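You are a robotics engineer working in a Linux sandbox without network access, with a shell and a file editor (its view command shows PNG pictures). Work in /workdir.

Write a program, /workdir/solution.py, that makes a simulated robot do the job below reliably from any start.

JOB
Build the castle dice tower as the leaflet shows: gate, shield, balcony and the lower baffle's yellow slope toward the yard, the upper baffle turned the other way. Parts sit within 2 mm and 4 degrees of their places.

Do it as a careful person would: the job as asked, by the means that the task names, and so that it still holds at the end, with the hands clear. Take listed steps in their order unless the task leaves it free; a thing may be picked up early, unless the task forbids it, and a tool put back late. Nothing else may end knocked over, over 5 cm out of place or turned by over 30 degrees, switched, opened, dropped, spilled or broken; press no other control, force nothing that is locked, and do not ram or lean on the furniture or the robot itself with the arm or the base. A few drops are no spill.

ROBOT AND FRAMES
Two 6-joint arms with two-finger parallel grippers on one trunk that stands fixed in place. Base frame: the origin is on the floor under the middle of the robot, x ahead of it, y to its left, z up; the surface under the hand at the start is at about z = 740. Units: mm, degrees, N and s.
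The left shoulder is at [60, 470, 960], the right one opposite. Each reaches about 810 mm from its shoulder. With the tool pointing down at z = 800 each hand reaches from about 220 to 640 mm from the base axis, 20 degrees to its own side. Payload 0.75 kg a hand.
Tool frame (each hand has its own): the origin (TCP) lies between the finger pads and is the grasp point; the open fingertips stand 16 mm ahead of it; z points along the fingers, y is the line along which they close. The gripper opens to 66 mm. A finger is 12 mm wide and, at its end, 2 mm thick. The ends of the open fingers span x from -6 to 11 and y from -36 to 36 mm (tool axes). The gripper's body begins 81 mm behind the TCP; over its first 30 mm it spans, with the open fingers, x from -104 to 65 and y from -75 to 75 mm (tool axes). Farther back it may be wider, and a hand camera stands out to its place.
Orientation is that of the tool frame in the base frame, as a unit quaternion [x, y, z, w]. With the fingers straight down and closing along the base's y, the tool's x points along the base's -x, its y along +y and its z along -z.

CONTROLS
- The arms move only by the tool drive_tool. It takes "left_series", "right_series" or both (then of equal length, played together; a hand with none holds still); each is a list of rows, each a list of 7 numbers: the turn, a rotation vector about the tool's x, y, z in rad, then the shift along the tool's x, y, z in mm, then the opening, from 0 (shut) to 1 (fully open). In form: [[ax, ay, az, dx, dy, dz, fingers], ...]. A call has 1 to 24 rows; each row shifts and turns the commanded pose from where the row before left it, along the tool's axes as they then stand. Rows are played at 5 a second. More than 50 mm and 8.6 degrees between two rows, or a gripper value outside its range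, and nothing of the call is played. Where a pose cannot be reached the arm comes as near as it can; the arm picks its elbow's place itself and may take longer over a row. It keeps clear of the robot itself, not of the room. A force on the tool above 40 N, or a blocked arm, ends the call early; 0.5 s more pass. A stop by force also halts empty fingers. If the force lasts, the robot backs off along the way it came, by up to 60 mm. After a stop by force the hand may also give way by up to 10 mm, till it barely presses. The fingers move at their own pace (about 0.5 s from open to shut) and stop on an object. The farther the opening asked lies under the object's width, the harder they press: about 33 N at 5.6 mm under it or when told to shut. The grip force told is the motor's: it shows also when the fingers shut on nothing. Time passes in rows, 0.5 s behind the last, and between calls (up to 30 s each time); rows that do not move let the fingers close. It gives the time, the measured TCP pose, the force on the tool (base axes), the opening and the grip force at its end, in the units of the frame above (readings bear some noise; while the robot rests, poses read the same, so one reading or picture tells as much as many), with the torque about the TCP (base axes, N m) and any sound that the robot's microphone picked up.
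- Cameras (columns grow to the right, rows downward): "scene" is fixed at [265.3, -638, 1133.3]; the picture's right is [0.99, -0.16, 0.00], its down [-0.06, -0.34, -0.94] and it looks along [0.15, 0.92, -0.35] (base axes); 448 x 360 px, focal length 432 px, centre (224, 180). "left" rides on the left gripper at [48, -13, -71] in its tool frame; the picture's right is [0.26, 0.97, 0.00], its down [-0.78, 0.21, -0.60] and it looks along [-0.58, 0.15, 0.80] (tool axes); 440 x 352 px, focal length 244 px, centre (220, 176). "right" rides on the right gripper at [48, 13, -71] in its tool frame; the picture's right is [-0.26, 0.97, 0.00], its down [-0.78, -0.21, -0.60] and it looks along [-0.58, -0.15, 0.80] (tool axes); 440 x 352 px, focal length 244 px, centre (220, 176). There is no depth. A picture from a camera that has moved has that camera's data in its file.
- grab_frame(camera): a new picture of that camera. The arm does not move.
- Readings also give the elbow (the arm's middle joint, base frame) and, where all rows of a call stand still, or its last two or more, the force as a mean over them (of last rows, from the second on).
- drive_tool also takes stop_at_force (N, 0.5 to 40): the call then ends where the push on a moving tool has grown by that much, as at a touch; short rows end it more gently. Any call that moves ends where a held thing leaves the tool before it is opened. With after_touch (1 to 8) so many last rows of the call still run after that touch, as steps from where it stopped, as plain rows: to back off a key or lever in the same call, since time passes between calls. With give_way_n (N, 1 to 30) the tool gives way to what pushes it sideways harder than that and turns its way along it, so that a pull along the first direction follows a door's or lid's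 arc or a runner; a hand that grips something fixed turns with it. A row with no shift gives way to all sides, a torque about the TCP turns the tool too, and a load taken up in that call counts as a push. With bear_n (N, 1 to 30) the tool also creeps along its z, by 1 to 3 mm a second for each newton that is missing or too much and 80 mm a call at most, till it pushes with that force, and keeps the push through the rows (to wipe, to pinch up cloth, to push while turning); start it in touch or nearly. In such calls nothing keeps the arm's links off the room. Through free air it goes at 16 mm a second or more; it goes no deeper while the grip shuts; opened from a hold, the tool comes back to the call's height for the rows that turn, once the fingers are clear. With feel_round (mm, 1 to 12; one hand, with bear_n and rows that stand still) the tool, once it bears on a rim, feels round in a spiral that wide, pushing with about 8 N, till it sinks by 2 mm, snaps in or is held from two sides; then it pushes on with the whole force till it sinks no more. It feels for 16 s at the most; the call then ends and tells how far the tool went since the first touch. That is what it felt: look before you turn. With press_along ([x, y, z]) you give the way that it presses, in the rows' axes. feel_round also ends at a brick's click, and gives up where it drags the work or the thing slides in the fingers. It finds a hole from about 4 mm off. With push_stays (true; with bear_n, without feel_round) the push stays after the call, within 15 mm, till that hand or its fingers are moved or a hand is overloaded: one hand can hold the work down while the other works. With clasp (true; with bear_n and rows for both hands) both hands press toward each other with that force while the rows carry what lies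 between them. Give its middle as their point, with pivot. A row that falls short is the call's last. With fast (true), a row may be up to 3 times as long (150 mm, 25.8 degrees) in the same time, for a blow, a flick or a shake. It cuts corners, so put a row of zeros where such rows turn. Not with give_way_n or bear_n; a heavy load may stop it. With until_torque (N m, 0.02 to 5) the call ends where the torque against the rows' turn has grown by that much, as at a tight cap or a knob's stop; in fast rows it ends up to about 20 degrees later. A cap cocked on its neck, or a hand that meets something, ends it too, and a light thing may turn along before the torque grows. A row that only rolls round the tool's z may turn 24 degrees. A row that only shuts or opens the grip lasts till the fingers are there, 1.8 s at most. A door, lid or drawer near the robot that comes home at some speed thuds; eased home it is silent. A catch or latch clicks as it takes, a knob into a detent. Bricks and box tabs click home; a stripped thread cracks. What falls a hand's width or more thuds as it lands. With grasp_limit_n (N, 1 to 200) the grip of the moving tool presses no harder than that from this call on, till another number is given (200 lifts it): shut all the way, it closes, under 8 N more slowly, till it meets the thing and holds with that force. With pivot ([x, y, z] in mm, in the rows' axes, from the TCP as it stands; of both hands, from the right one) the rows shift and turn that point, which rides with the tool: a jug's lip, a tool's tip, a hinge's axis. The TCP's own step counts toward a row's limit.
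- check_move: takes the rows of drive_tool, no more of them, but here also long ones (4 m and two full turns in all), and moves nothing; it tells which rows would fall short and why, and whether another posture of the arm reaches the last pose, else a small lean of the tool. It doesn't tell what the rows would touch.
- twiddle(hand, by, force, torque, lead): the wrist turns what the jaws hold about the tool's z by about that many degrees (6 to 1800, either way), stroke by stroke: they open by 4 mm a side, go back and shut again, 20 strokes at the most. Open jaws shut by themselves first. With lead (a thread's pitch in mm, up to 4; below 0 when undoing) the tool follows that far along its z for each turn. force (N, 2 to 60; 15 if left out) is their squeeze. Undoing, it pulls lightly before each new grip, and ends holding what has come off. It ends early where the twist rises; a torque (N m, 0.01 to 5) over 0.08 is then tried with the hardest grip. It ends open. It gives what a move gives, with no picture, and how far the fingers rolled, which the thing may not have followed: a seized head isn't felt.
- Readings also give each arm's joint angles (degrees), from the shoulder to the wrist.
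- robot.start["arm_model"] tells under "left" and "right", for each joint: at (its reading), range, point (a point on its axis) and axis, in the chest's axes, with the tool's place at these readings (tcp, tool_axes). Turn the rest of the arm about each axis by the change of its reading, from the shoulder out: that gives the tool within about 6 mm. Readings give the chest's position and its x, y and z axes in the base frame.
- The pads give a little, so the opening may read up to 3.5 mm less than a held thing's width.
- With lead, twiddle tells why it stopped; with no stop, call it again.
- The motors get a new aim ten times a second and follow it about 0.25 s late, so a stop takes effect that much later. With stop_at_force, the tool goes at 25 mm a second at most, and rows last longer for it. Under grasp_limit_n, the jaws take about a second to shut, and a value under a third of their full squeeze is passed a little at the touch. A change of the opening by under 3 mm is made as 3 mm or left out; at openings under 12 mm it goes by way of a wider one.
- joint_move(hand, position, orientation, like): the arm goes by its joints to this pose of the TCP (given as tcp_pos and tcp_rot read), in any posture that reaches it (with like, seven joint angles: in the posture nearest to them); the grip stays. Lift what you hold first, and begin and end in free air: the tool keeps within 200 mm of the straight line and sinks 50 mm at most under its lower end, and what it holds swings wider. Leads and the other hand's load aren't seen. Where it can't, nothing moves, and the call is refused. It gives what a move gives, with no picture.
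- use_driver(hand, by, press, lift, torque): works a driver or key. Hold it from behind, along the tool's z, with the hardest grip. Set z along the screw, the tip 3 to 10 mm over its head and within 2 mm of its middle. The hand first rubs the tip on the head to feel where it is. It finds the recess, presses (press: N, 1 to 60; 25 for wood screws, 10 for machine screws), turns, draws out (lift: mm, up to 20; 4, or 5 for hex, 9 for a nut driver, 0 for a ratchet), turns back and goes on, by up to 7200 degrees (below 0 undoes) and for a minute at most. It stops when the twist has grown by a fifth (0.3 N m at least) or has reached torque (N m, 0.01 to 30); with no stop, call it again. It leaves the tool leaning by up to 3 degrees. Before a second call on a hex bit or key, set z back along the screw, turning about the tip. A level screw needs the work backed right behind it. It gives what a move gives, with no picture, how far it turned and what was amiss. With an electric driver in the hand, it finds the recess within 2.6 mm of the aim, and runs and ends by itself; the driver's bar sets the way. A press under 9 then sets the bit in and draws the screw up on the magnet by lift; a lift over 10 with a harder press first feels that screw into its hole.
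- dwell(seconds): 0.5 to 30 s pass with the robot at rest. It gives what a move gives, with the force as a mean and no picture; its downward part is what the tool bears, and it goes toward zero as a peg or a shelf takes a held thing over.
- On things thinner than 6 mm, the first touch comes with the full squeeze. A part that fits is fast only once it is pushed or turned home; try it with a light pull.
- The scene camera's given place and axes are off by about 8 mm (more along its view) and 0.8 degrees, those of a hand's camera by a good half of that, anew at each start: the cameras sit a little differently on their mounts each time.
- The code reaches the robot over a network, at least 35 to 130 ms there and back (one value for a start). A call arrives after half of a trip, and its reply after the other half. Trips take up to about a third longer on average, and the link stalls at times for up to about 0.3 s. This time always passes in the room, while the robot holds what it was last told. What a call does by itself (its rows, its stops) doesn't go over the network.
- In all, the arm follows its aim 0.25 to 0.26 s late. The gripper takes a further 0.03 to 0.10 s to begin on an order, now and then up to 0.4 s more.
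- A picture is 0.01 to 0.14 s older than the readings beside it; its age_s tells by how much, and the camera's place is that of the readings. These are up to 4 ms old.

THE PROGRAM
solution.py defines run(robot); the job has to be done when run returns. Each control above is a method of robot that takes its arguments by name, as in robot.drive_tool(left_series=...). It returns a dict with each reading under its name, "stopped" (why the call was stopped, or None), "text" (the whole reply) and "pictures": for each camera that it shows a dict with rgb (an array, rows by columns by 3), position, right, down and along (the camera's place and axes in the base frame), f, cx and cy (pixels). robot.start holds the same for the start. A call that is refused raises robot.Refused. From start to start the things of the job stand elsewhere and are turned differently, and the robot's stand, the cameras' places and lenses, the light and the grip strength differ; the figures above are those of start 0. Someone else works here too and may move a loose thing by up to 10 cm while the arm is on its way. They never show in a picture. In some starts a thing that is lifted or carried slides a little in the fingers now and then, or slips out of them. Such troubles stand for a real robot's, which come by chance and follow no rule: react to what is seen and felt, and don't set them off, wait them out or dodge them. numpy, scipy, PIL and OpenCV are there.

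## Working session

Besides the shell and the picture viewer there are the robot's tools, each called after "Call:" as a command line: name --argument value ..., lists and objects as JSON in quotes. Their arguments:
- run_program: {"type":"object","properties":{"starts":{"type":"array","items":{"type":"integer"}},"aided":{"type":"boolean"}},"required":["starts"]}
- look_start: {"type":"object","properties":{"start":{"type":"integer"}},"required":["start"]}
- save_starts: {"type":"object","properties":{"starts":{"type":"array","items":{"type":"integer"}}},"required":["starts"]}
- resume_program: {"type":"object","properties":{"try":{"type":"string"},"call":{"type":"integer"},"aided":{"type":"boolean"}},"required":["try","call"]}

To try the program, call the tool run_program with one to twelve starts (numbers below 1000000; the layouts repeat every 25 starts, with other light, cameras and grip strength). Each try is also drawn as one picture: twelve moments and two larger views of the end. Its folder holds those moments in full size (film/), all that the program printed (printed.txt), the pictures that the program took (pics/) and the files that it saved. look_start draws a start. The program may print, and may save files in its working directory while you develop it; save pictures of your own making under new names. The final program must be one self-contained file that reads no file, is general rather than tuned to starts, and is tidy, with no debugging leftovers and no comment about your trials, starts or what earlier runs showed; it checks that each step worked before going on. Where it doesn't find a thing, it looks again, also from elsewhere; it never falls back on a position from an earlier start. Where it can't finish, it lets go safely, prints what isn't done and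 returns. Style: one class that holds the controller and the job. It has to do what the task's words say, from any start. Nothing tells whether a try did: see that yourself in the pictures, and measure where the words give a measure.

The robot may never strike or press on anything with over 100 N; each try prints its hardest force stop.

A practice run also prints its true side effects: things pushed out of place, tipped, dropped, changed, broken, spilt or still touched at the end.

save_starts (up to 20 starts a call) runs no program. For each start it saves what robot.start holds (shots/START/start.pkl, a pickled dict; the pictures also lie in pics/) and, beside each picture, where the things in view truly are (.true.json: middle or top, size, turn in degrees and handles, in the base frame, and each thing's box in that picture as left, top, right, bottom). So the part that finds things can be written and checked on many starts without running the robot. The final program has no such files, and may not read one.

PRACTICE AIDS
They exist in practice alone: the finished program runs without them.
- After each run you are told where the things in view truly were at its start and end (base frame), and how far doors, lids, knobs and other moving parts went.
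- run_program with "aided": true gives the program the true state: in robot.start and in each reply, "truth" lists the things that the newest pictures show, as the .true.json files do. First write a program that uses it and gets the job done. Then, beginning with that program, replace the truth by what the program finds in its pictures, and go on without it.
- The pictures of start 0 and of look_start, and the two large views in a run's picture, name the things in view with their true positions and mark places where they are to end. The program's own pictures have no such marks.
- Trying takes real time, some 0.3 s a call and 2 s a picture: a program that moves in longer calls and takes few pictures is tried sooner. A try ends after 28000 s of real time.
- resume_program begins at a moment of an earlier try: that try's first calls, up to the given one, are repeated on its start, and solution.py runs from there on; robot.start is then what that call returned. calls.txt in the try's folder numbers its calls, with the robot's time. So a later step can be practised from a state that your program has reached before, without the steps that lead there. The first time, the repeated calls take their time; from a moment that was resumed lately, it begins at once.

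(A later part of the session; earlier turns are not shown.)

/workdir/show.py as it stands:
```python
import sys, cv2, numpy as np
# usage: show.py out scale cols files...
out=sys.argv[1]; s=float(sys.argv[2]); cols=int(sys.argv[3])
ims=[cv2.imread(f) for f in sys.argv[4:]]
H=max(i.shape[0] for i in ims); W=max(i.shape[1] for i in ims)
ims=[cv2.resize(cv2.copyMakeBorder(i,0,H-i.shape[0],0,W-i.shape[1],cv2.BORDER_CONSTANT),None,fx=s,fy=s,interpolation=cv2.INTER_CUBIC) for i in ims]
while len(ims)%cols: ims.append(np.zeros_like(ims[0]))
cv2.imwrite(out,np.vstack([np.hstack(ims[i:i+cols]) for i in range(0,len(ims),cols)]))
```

View /workdir/tmp/a.png

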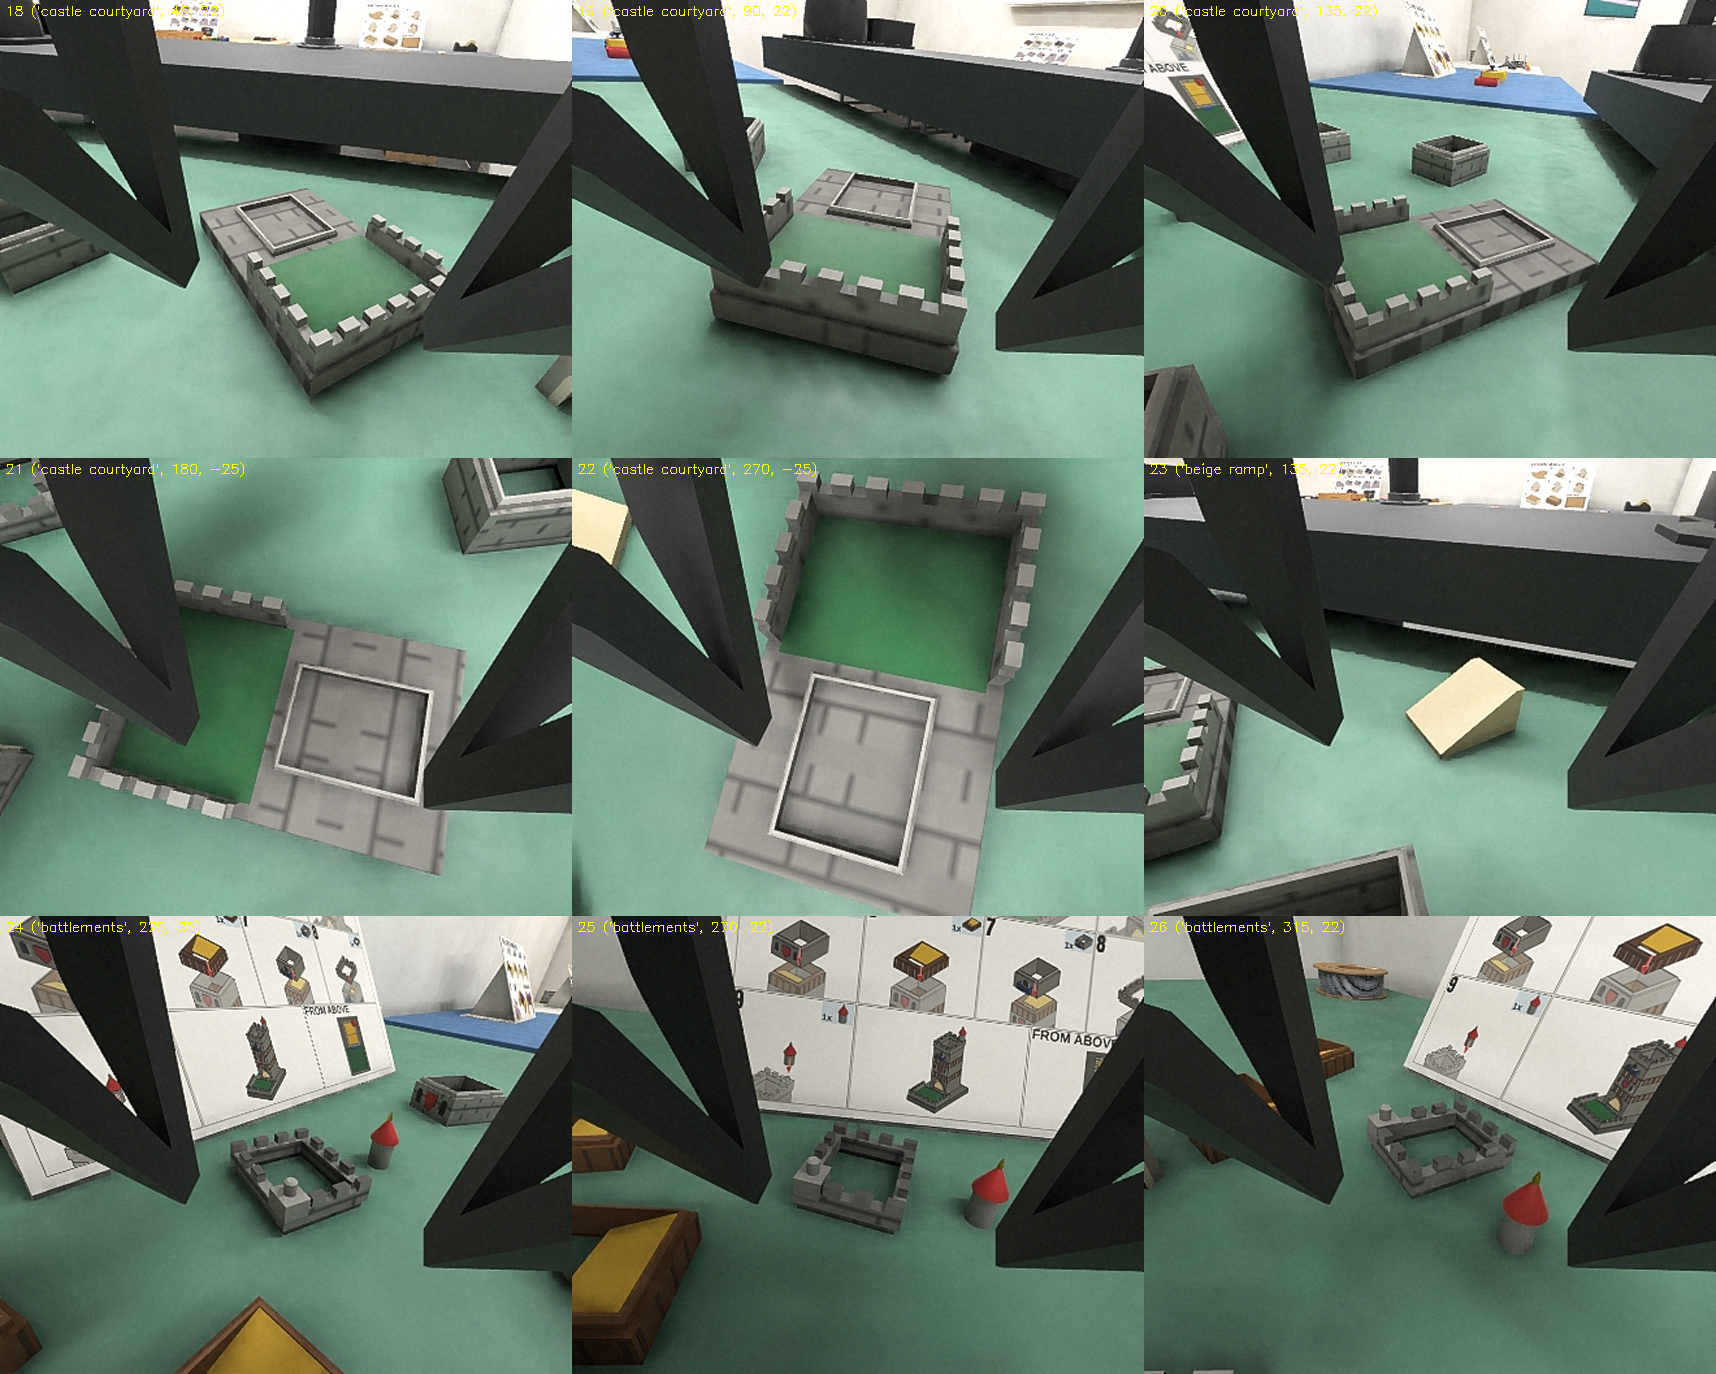

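View /workdir/tmp/b.png

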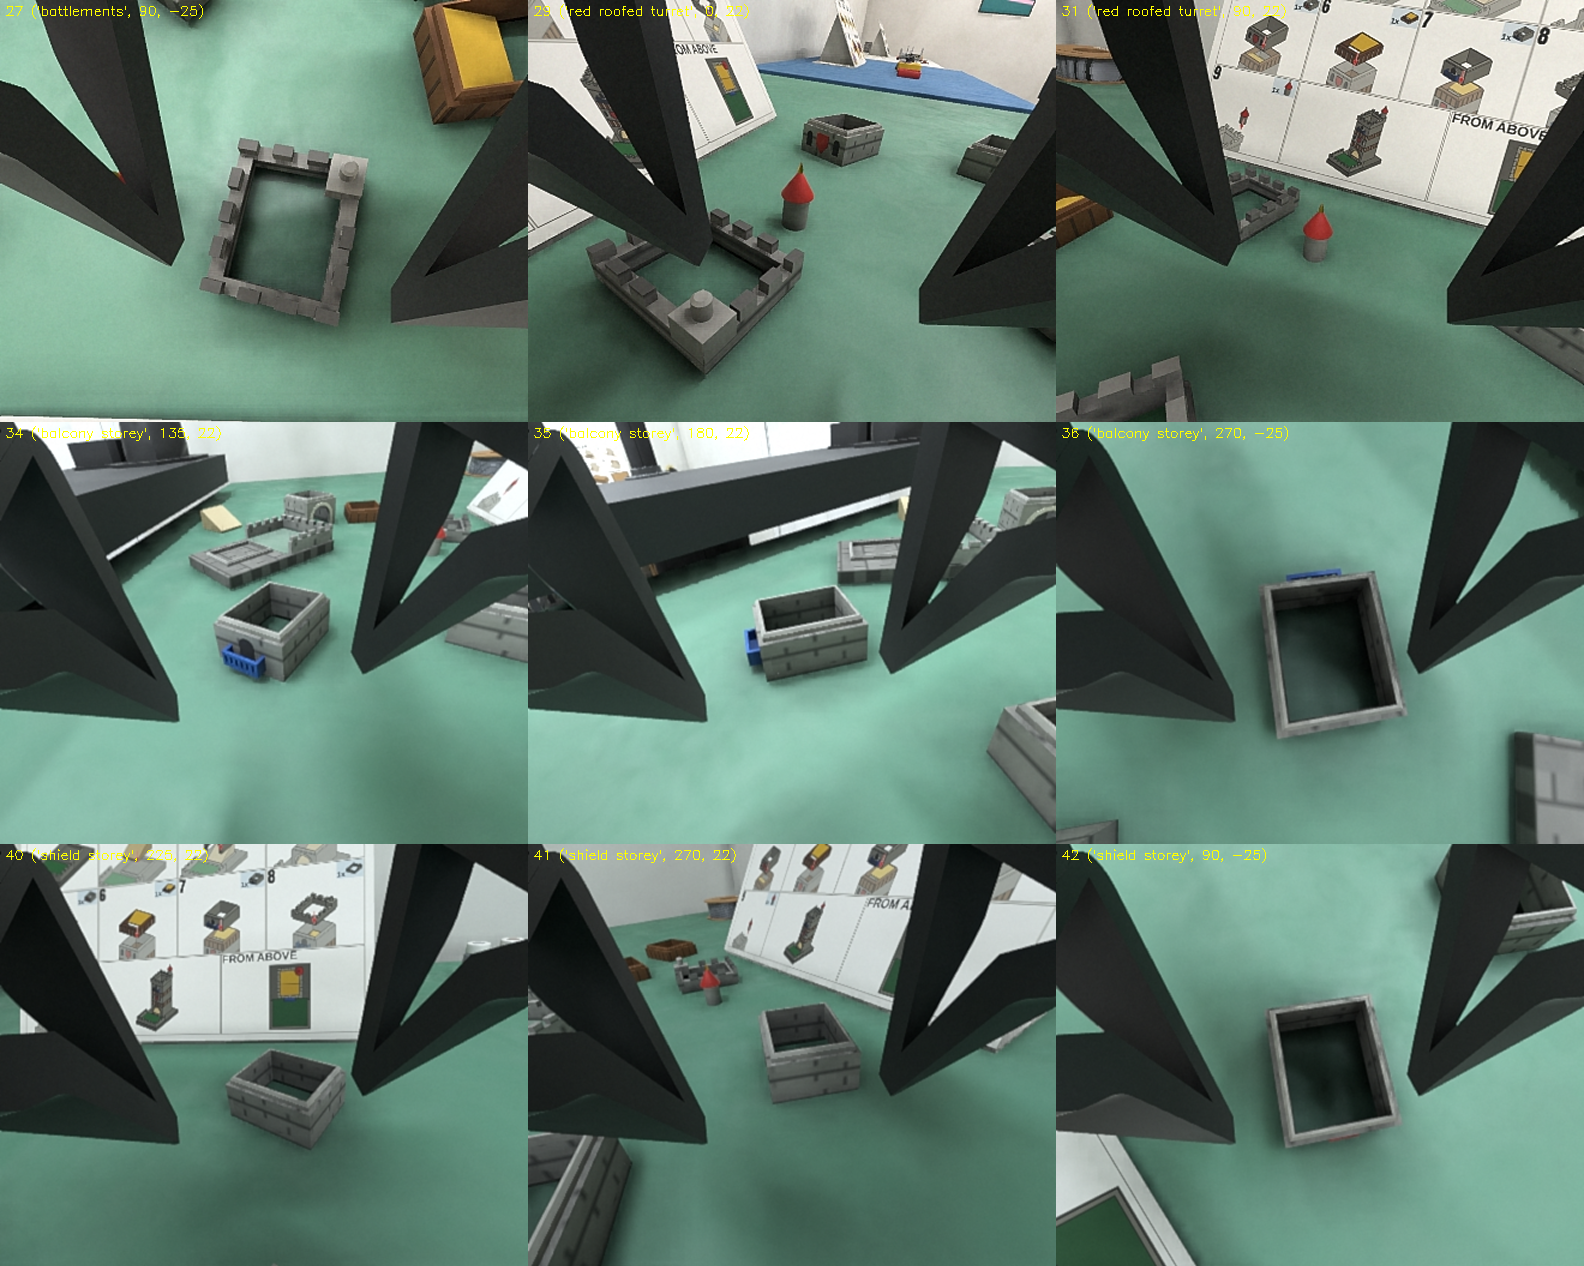

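```bash
cd /workdir; python3 show.py tmp/a.png 1 4 shots/{0,1,2,3,4,5,6,7,8,9,10,11}/pics/000_scene.png; python3 show.py tmp/b.png 0.7 6 shots/{0,1,2,3,4,5,6,7,8,9,10,11}/pics/000_{left,right}.png
```

```text
(no output)
```

View /workdir/tmp/a.png

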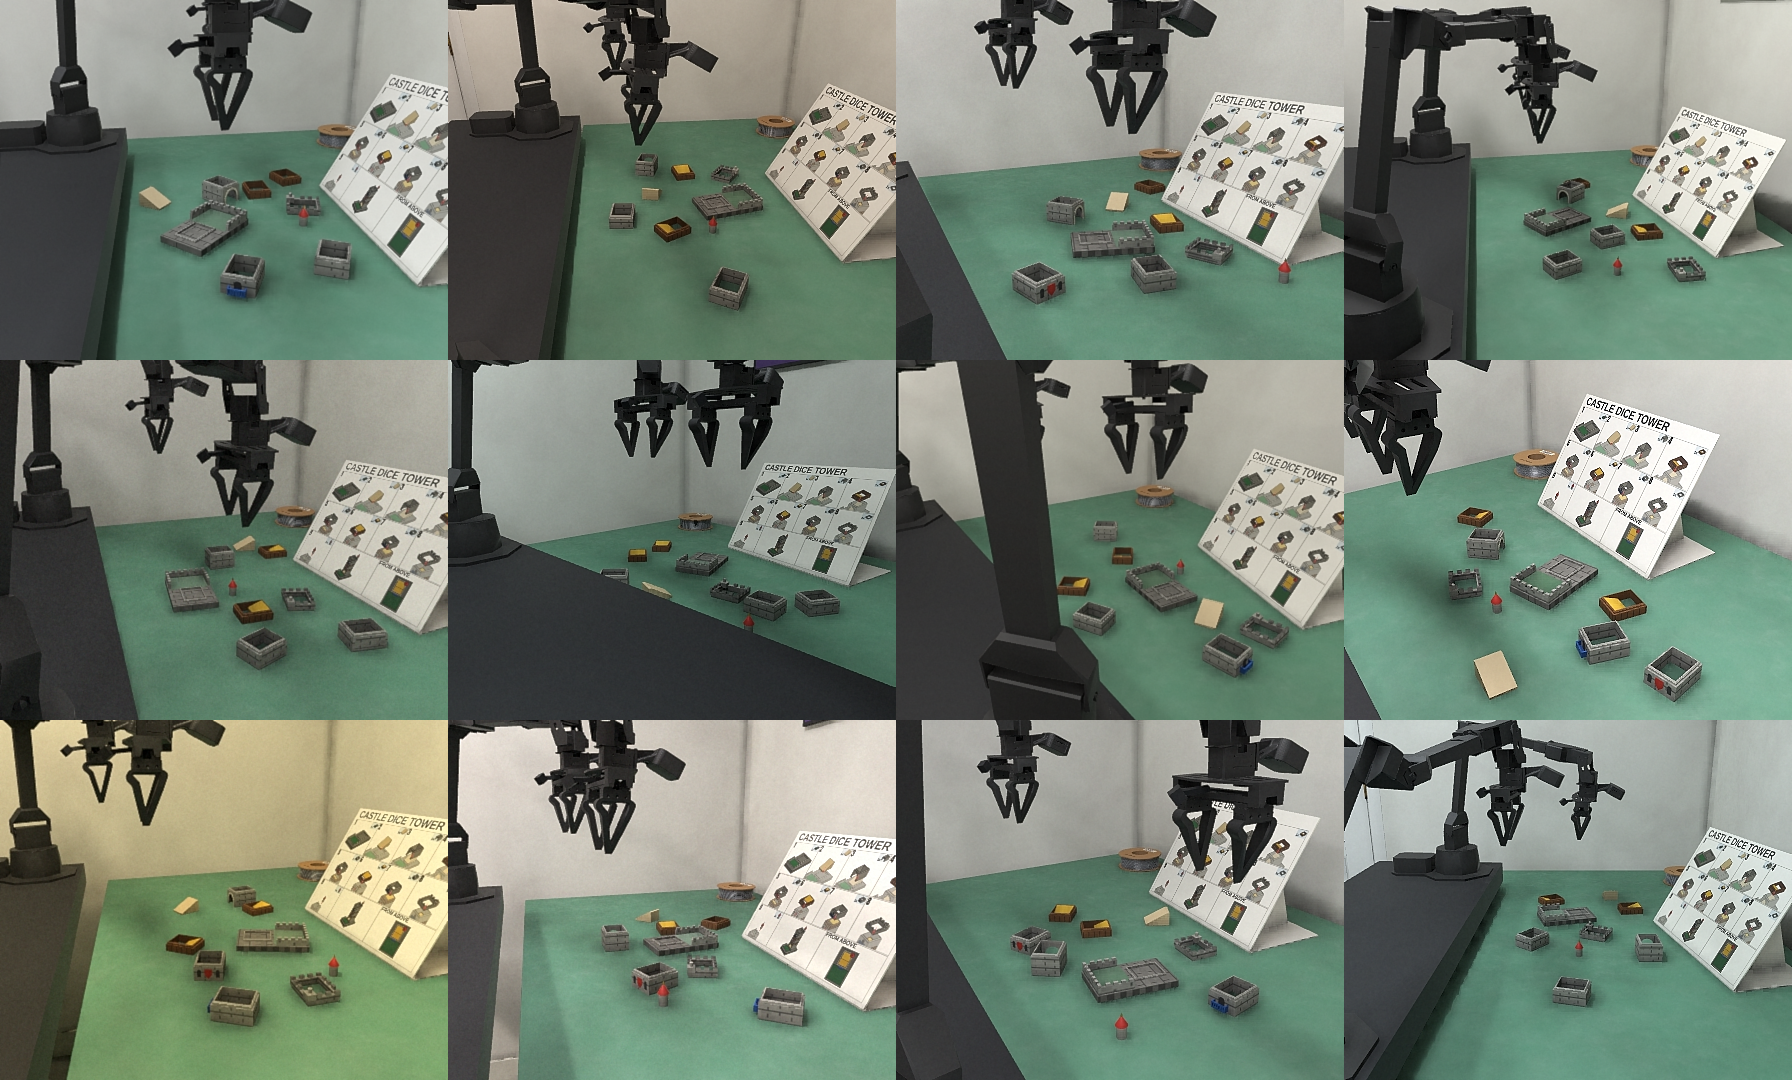

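View /workdir/tmp/b.png

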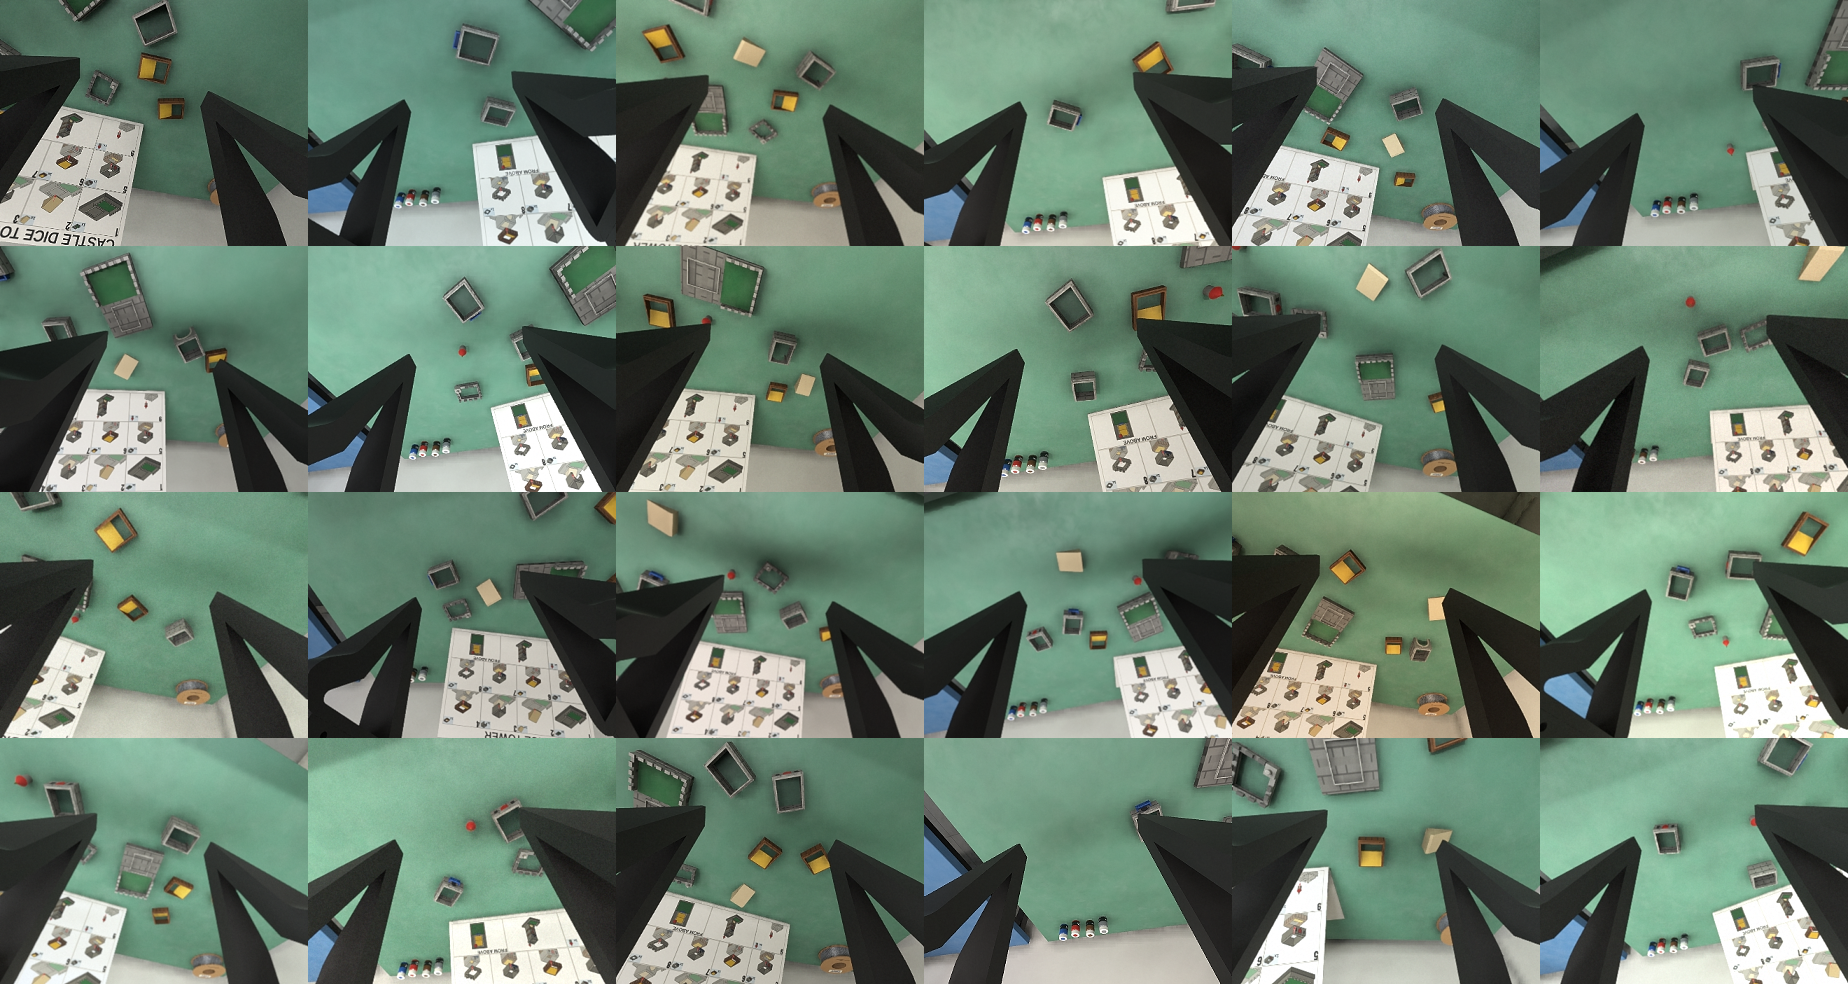

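```bash
cd /workdir; cat > crop.py <<'E'
import sys,pickle,cv2,numpy as np
# crop.py log out scale cols  idx:x:y:w:h (in rotated picture)
L=pickle.load(open(sys.argv[1],'rb')); s=float(sys.argv[3]); cols=int(sys.argv[4])
ims=[]
for a in sys.argv[5:]:
    i,x,y,w,h=map(int,a.split(':'))
    im=cv2.rotate(L[i]['pic']['rgb'][:,:,::-1].copy(),cv2.ROTATE_180)[y:y+h,x:x+w]
    im=cv2.copyMakeBorder(im,0,h-im.shape[0],0,w-im.shape[1],cv2.BORDER_CONSTANT)
    im=(255*(im/255.)**0.75).astype(np.uint8)
    im=cv2.resize(im,None,fx=s,fy=s,interpolation=cv2.INTER_CUBIC)
    cv2.putText(im,f"{i}",(5,15),0,0.5,(0,255,255),1); ims.append(im)
while len(ims)%cols: ims.append(np.zeros_like(ims[0]))
cv2.imwrite(sys.argv[2],np.vstack([np.hstack(ims[i:i+cols]) for i in range(0,len(ims),cols)]))
E
python3 crop.py runs/004_start0/log.pkl tmp/a.png 4 2 11:130:185:200:160 1:10:180:200:160 29:40:160:200:160 22:120:150:200:160
```

```text
(no output)
```

View /workdir/tmp/a.png

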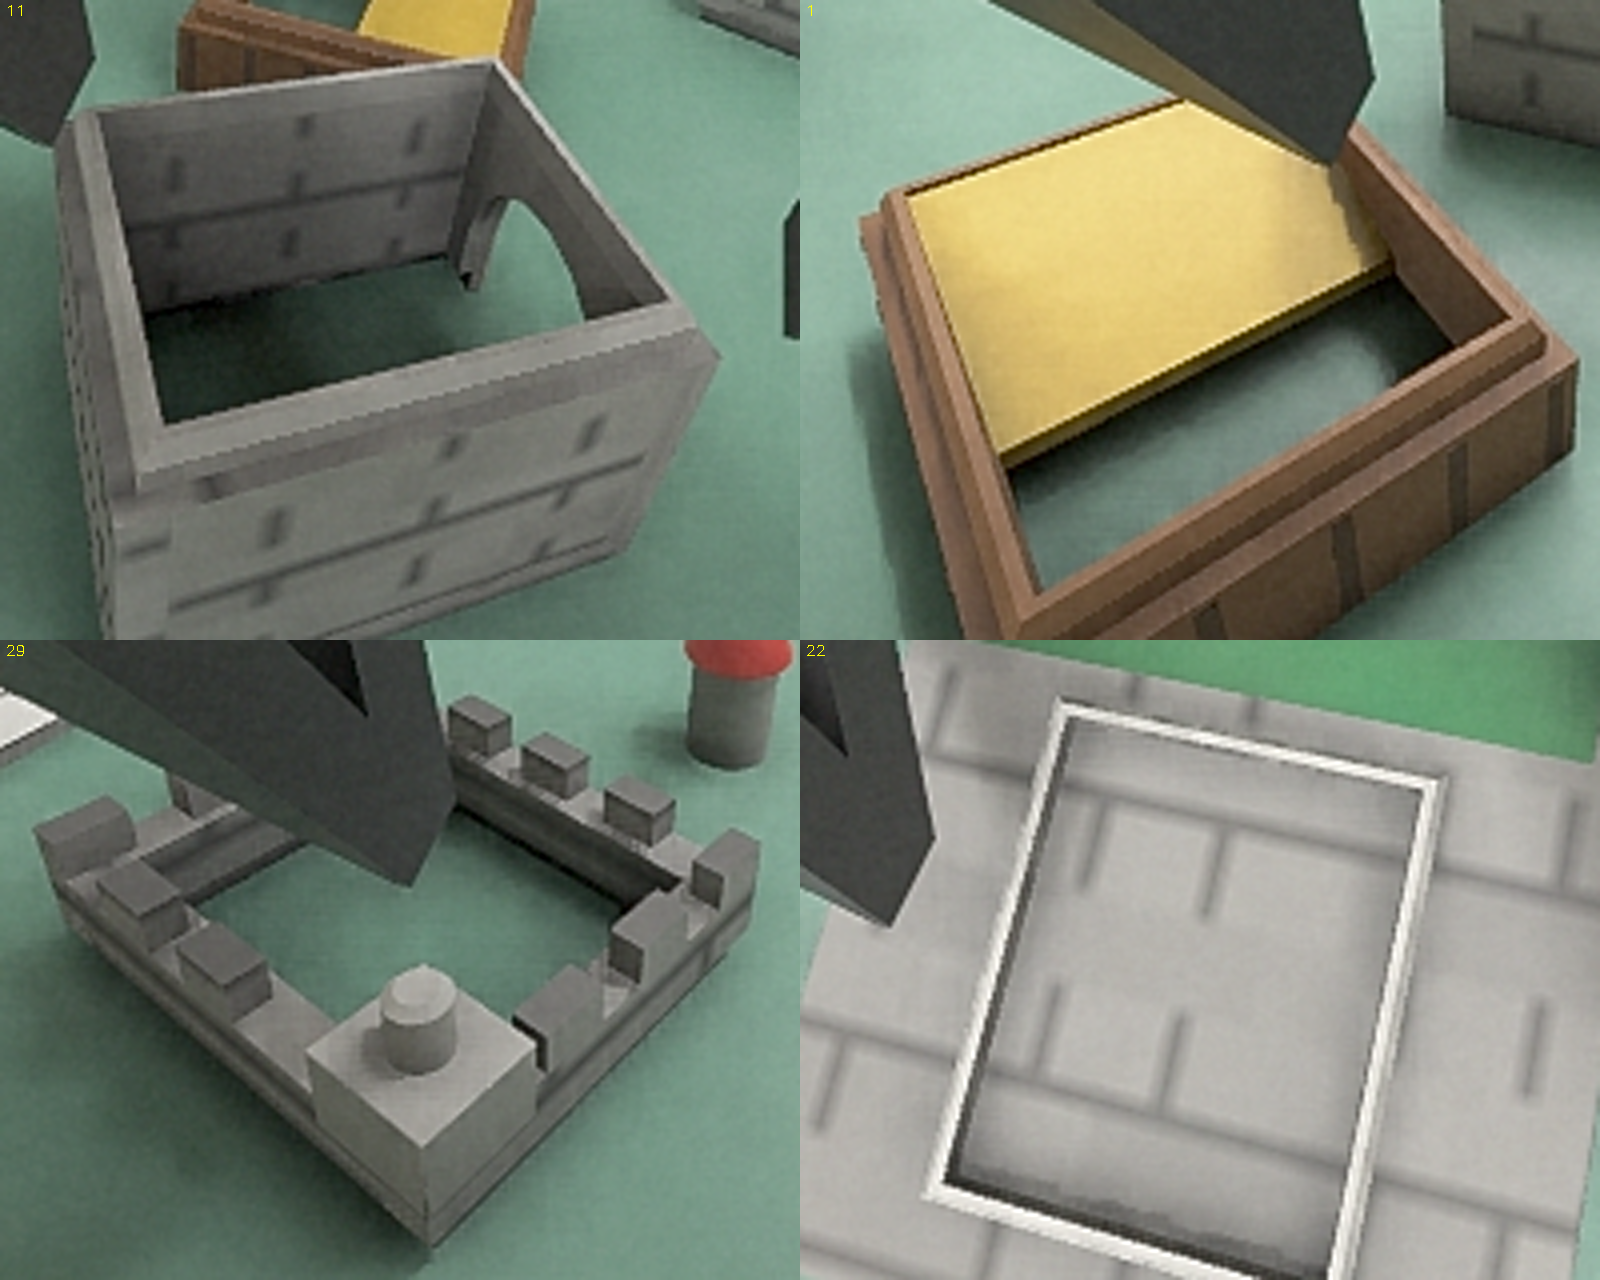

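```bash
cd /workdir; python3 crop.py runs/004_start0/log.pkl tmp/a.png 6 3 4:180:120:110:120 27:160:105:150:170 29:190:125:70:80 34:170:125:110:100 35:175:125:110:100 24:300:110:100:70 2>/dev/null || python3 crop.py runs/004_start0/log.pkl tmp/a.png 5 3 4:180:120:120:120 29:165:105:120:120 34:165:115:120:120 35:175:115:120:120 29:200:70:120:120 23:190:130:120:120;  python3 crop.py runs/004_start0/log.pkl tmp/b.png 4 2 27:150:105:200:180 28:130:90:200:180 19:110:150:200:180 22:150:5:220:180 2>/dev/null || python3 crop.py runs/004_start0/log.pkl tmp/b.png 4 2 27:140:105:220:180 28:120:90:220:180 19:100:130:220:180 22:150:5:220:180
```

```text
(no output)
```

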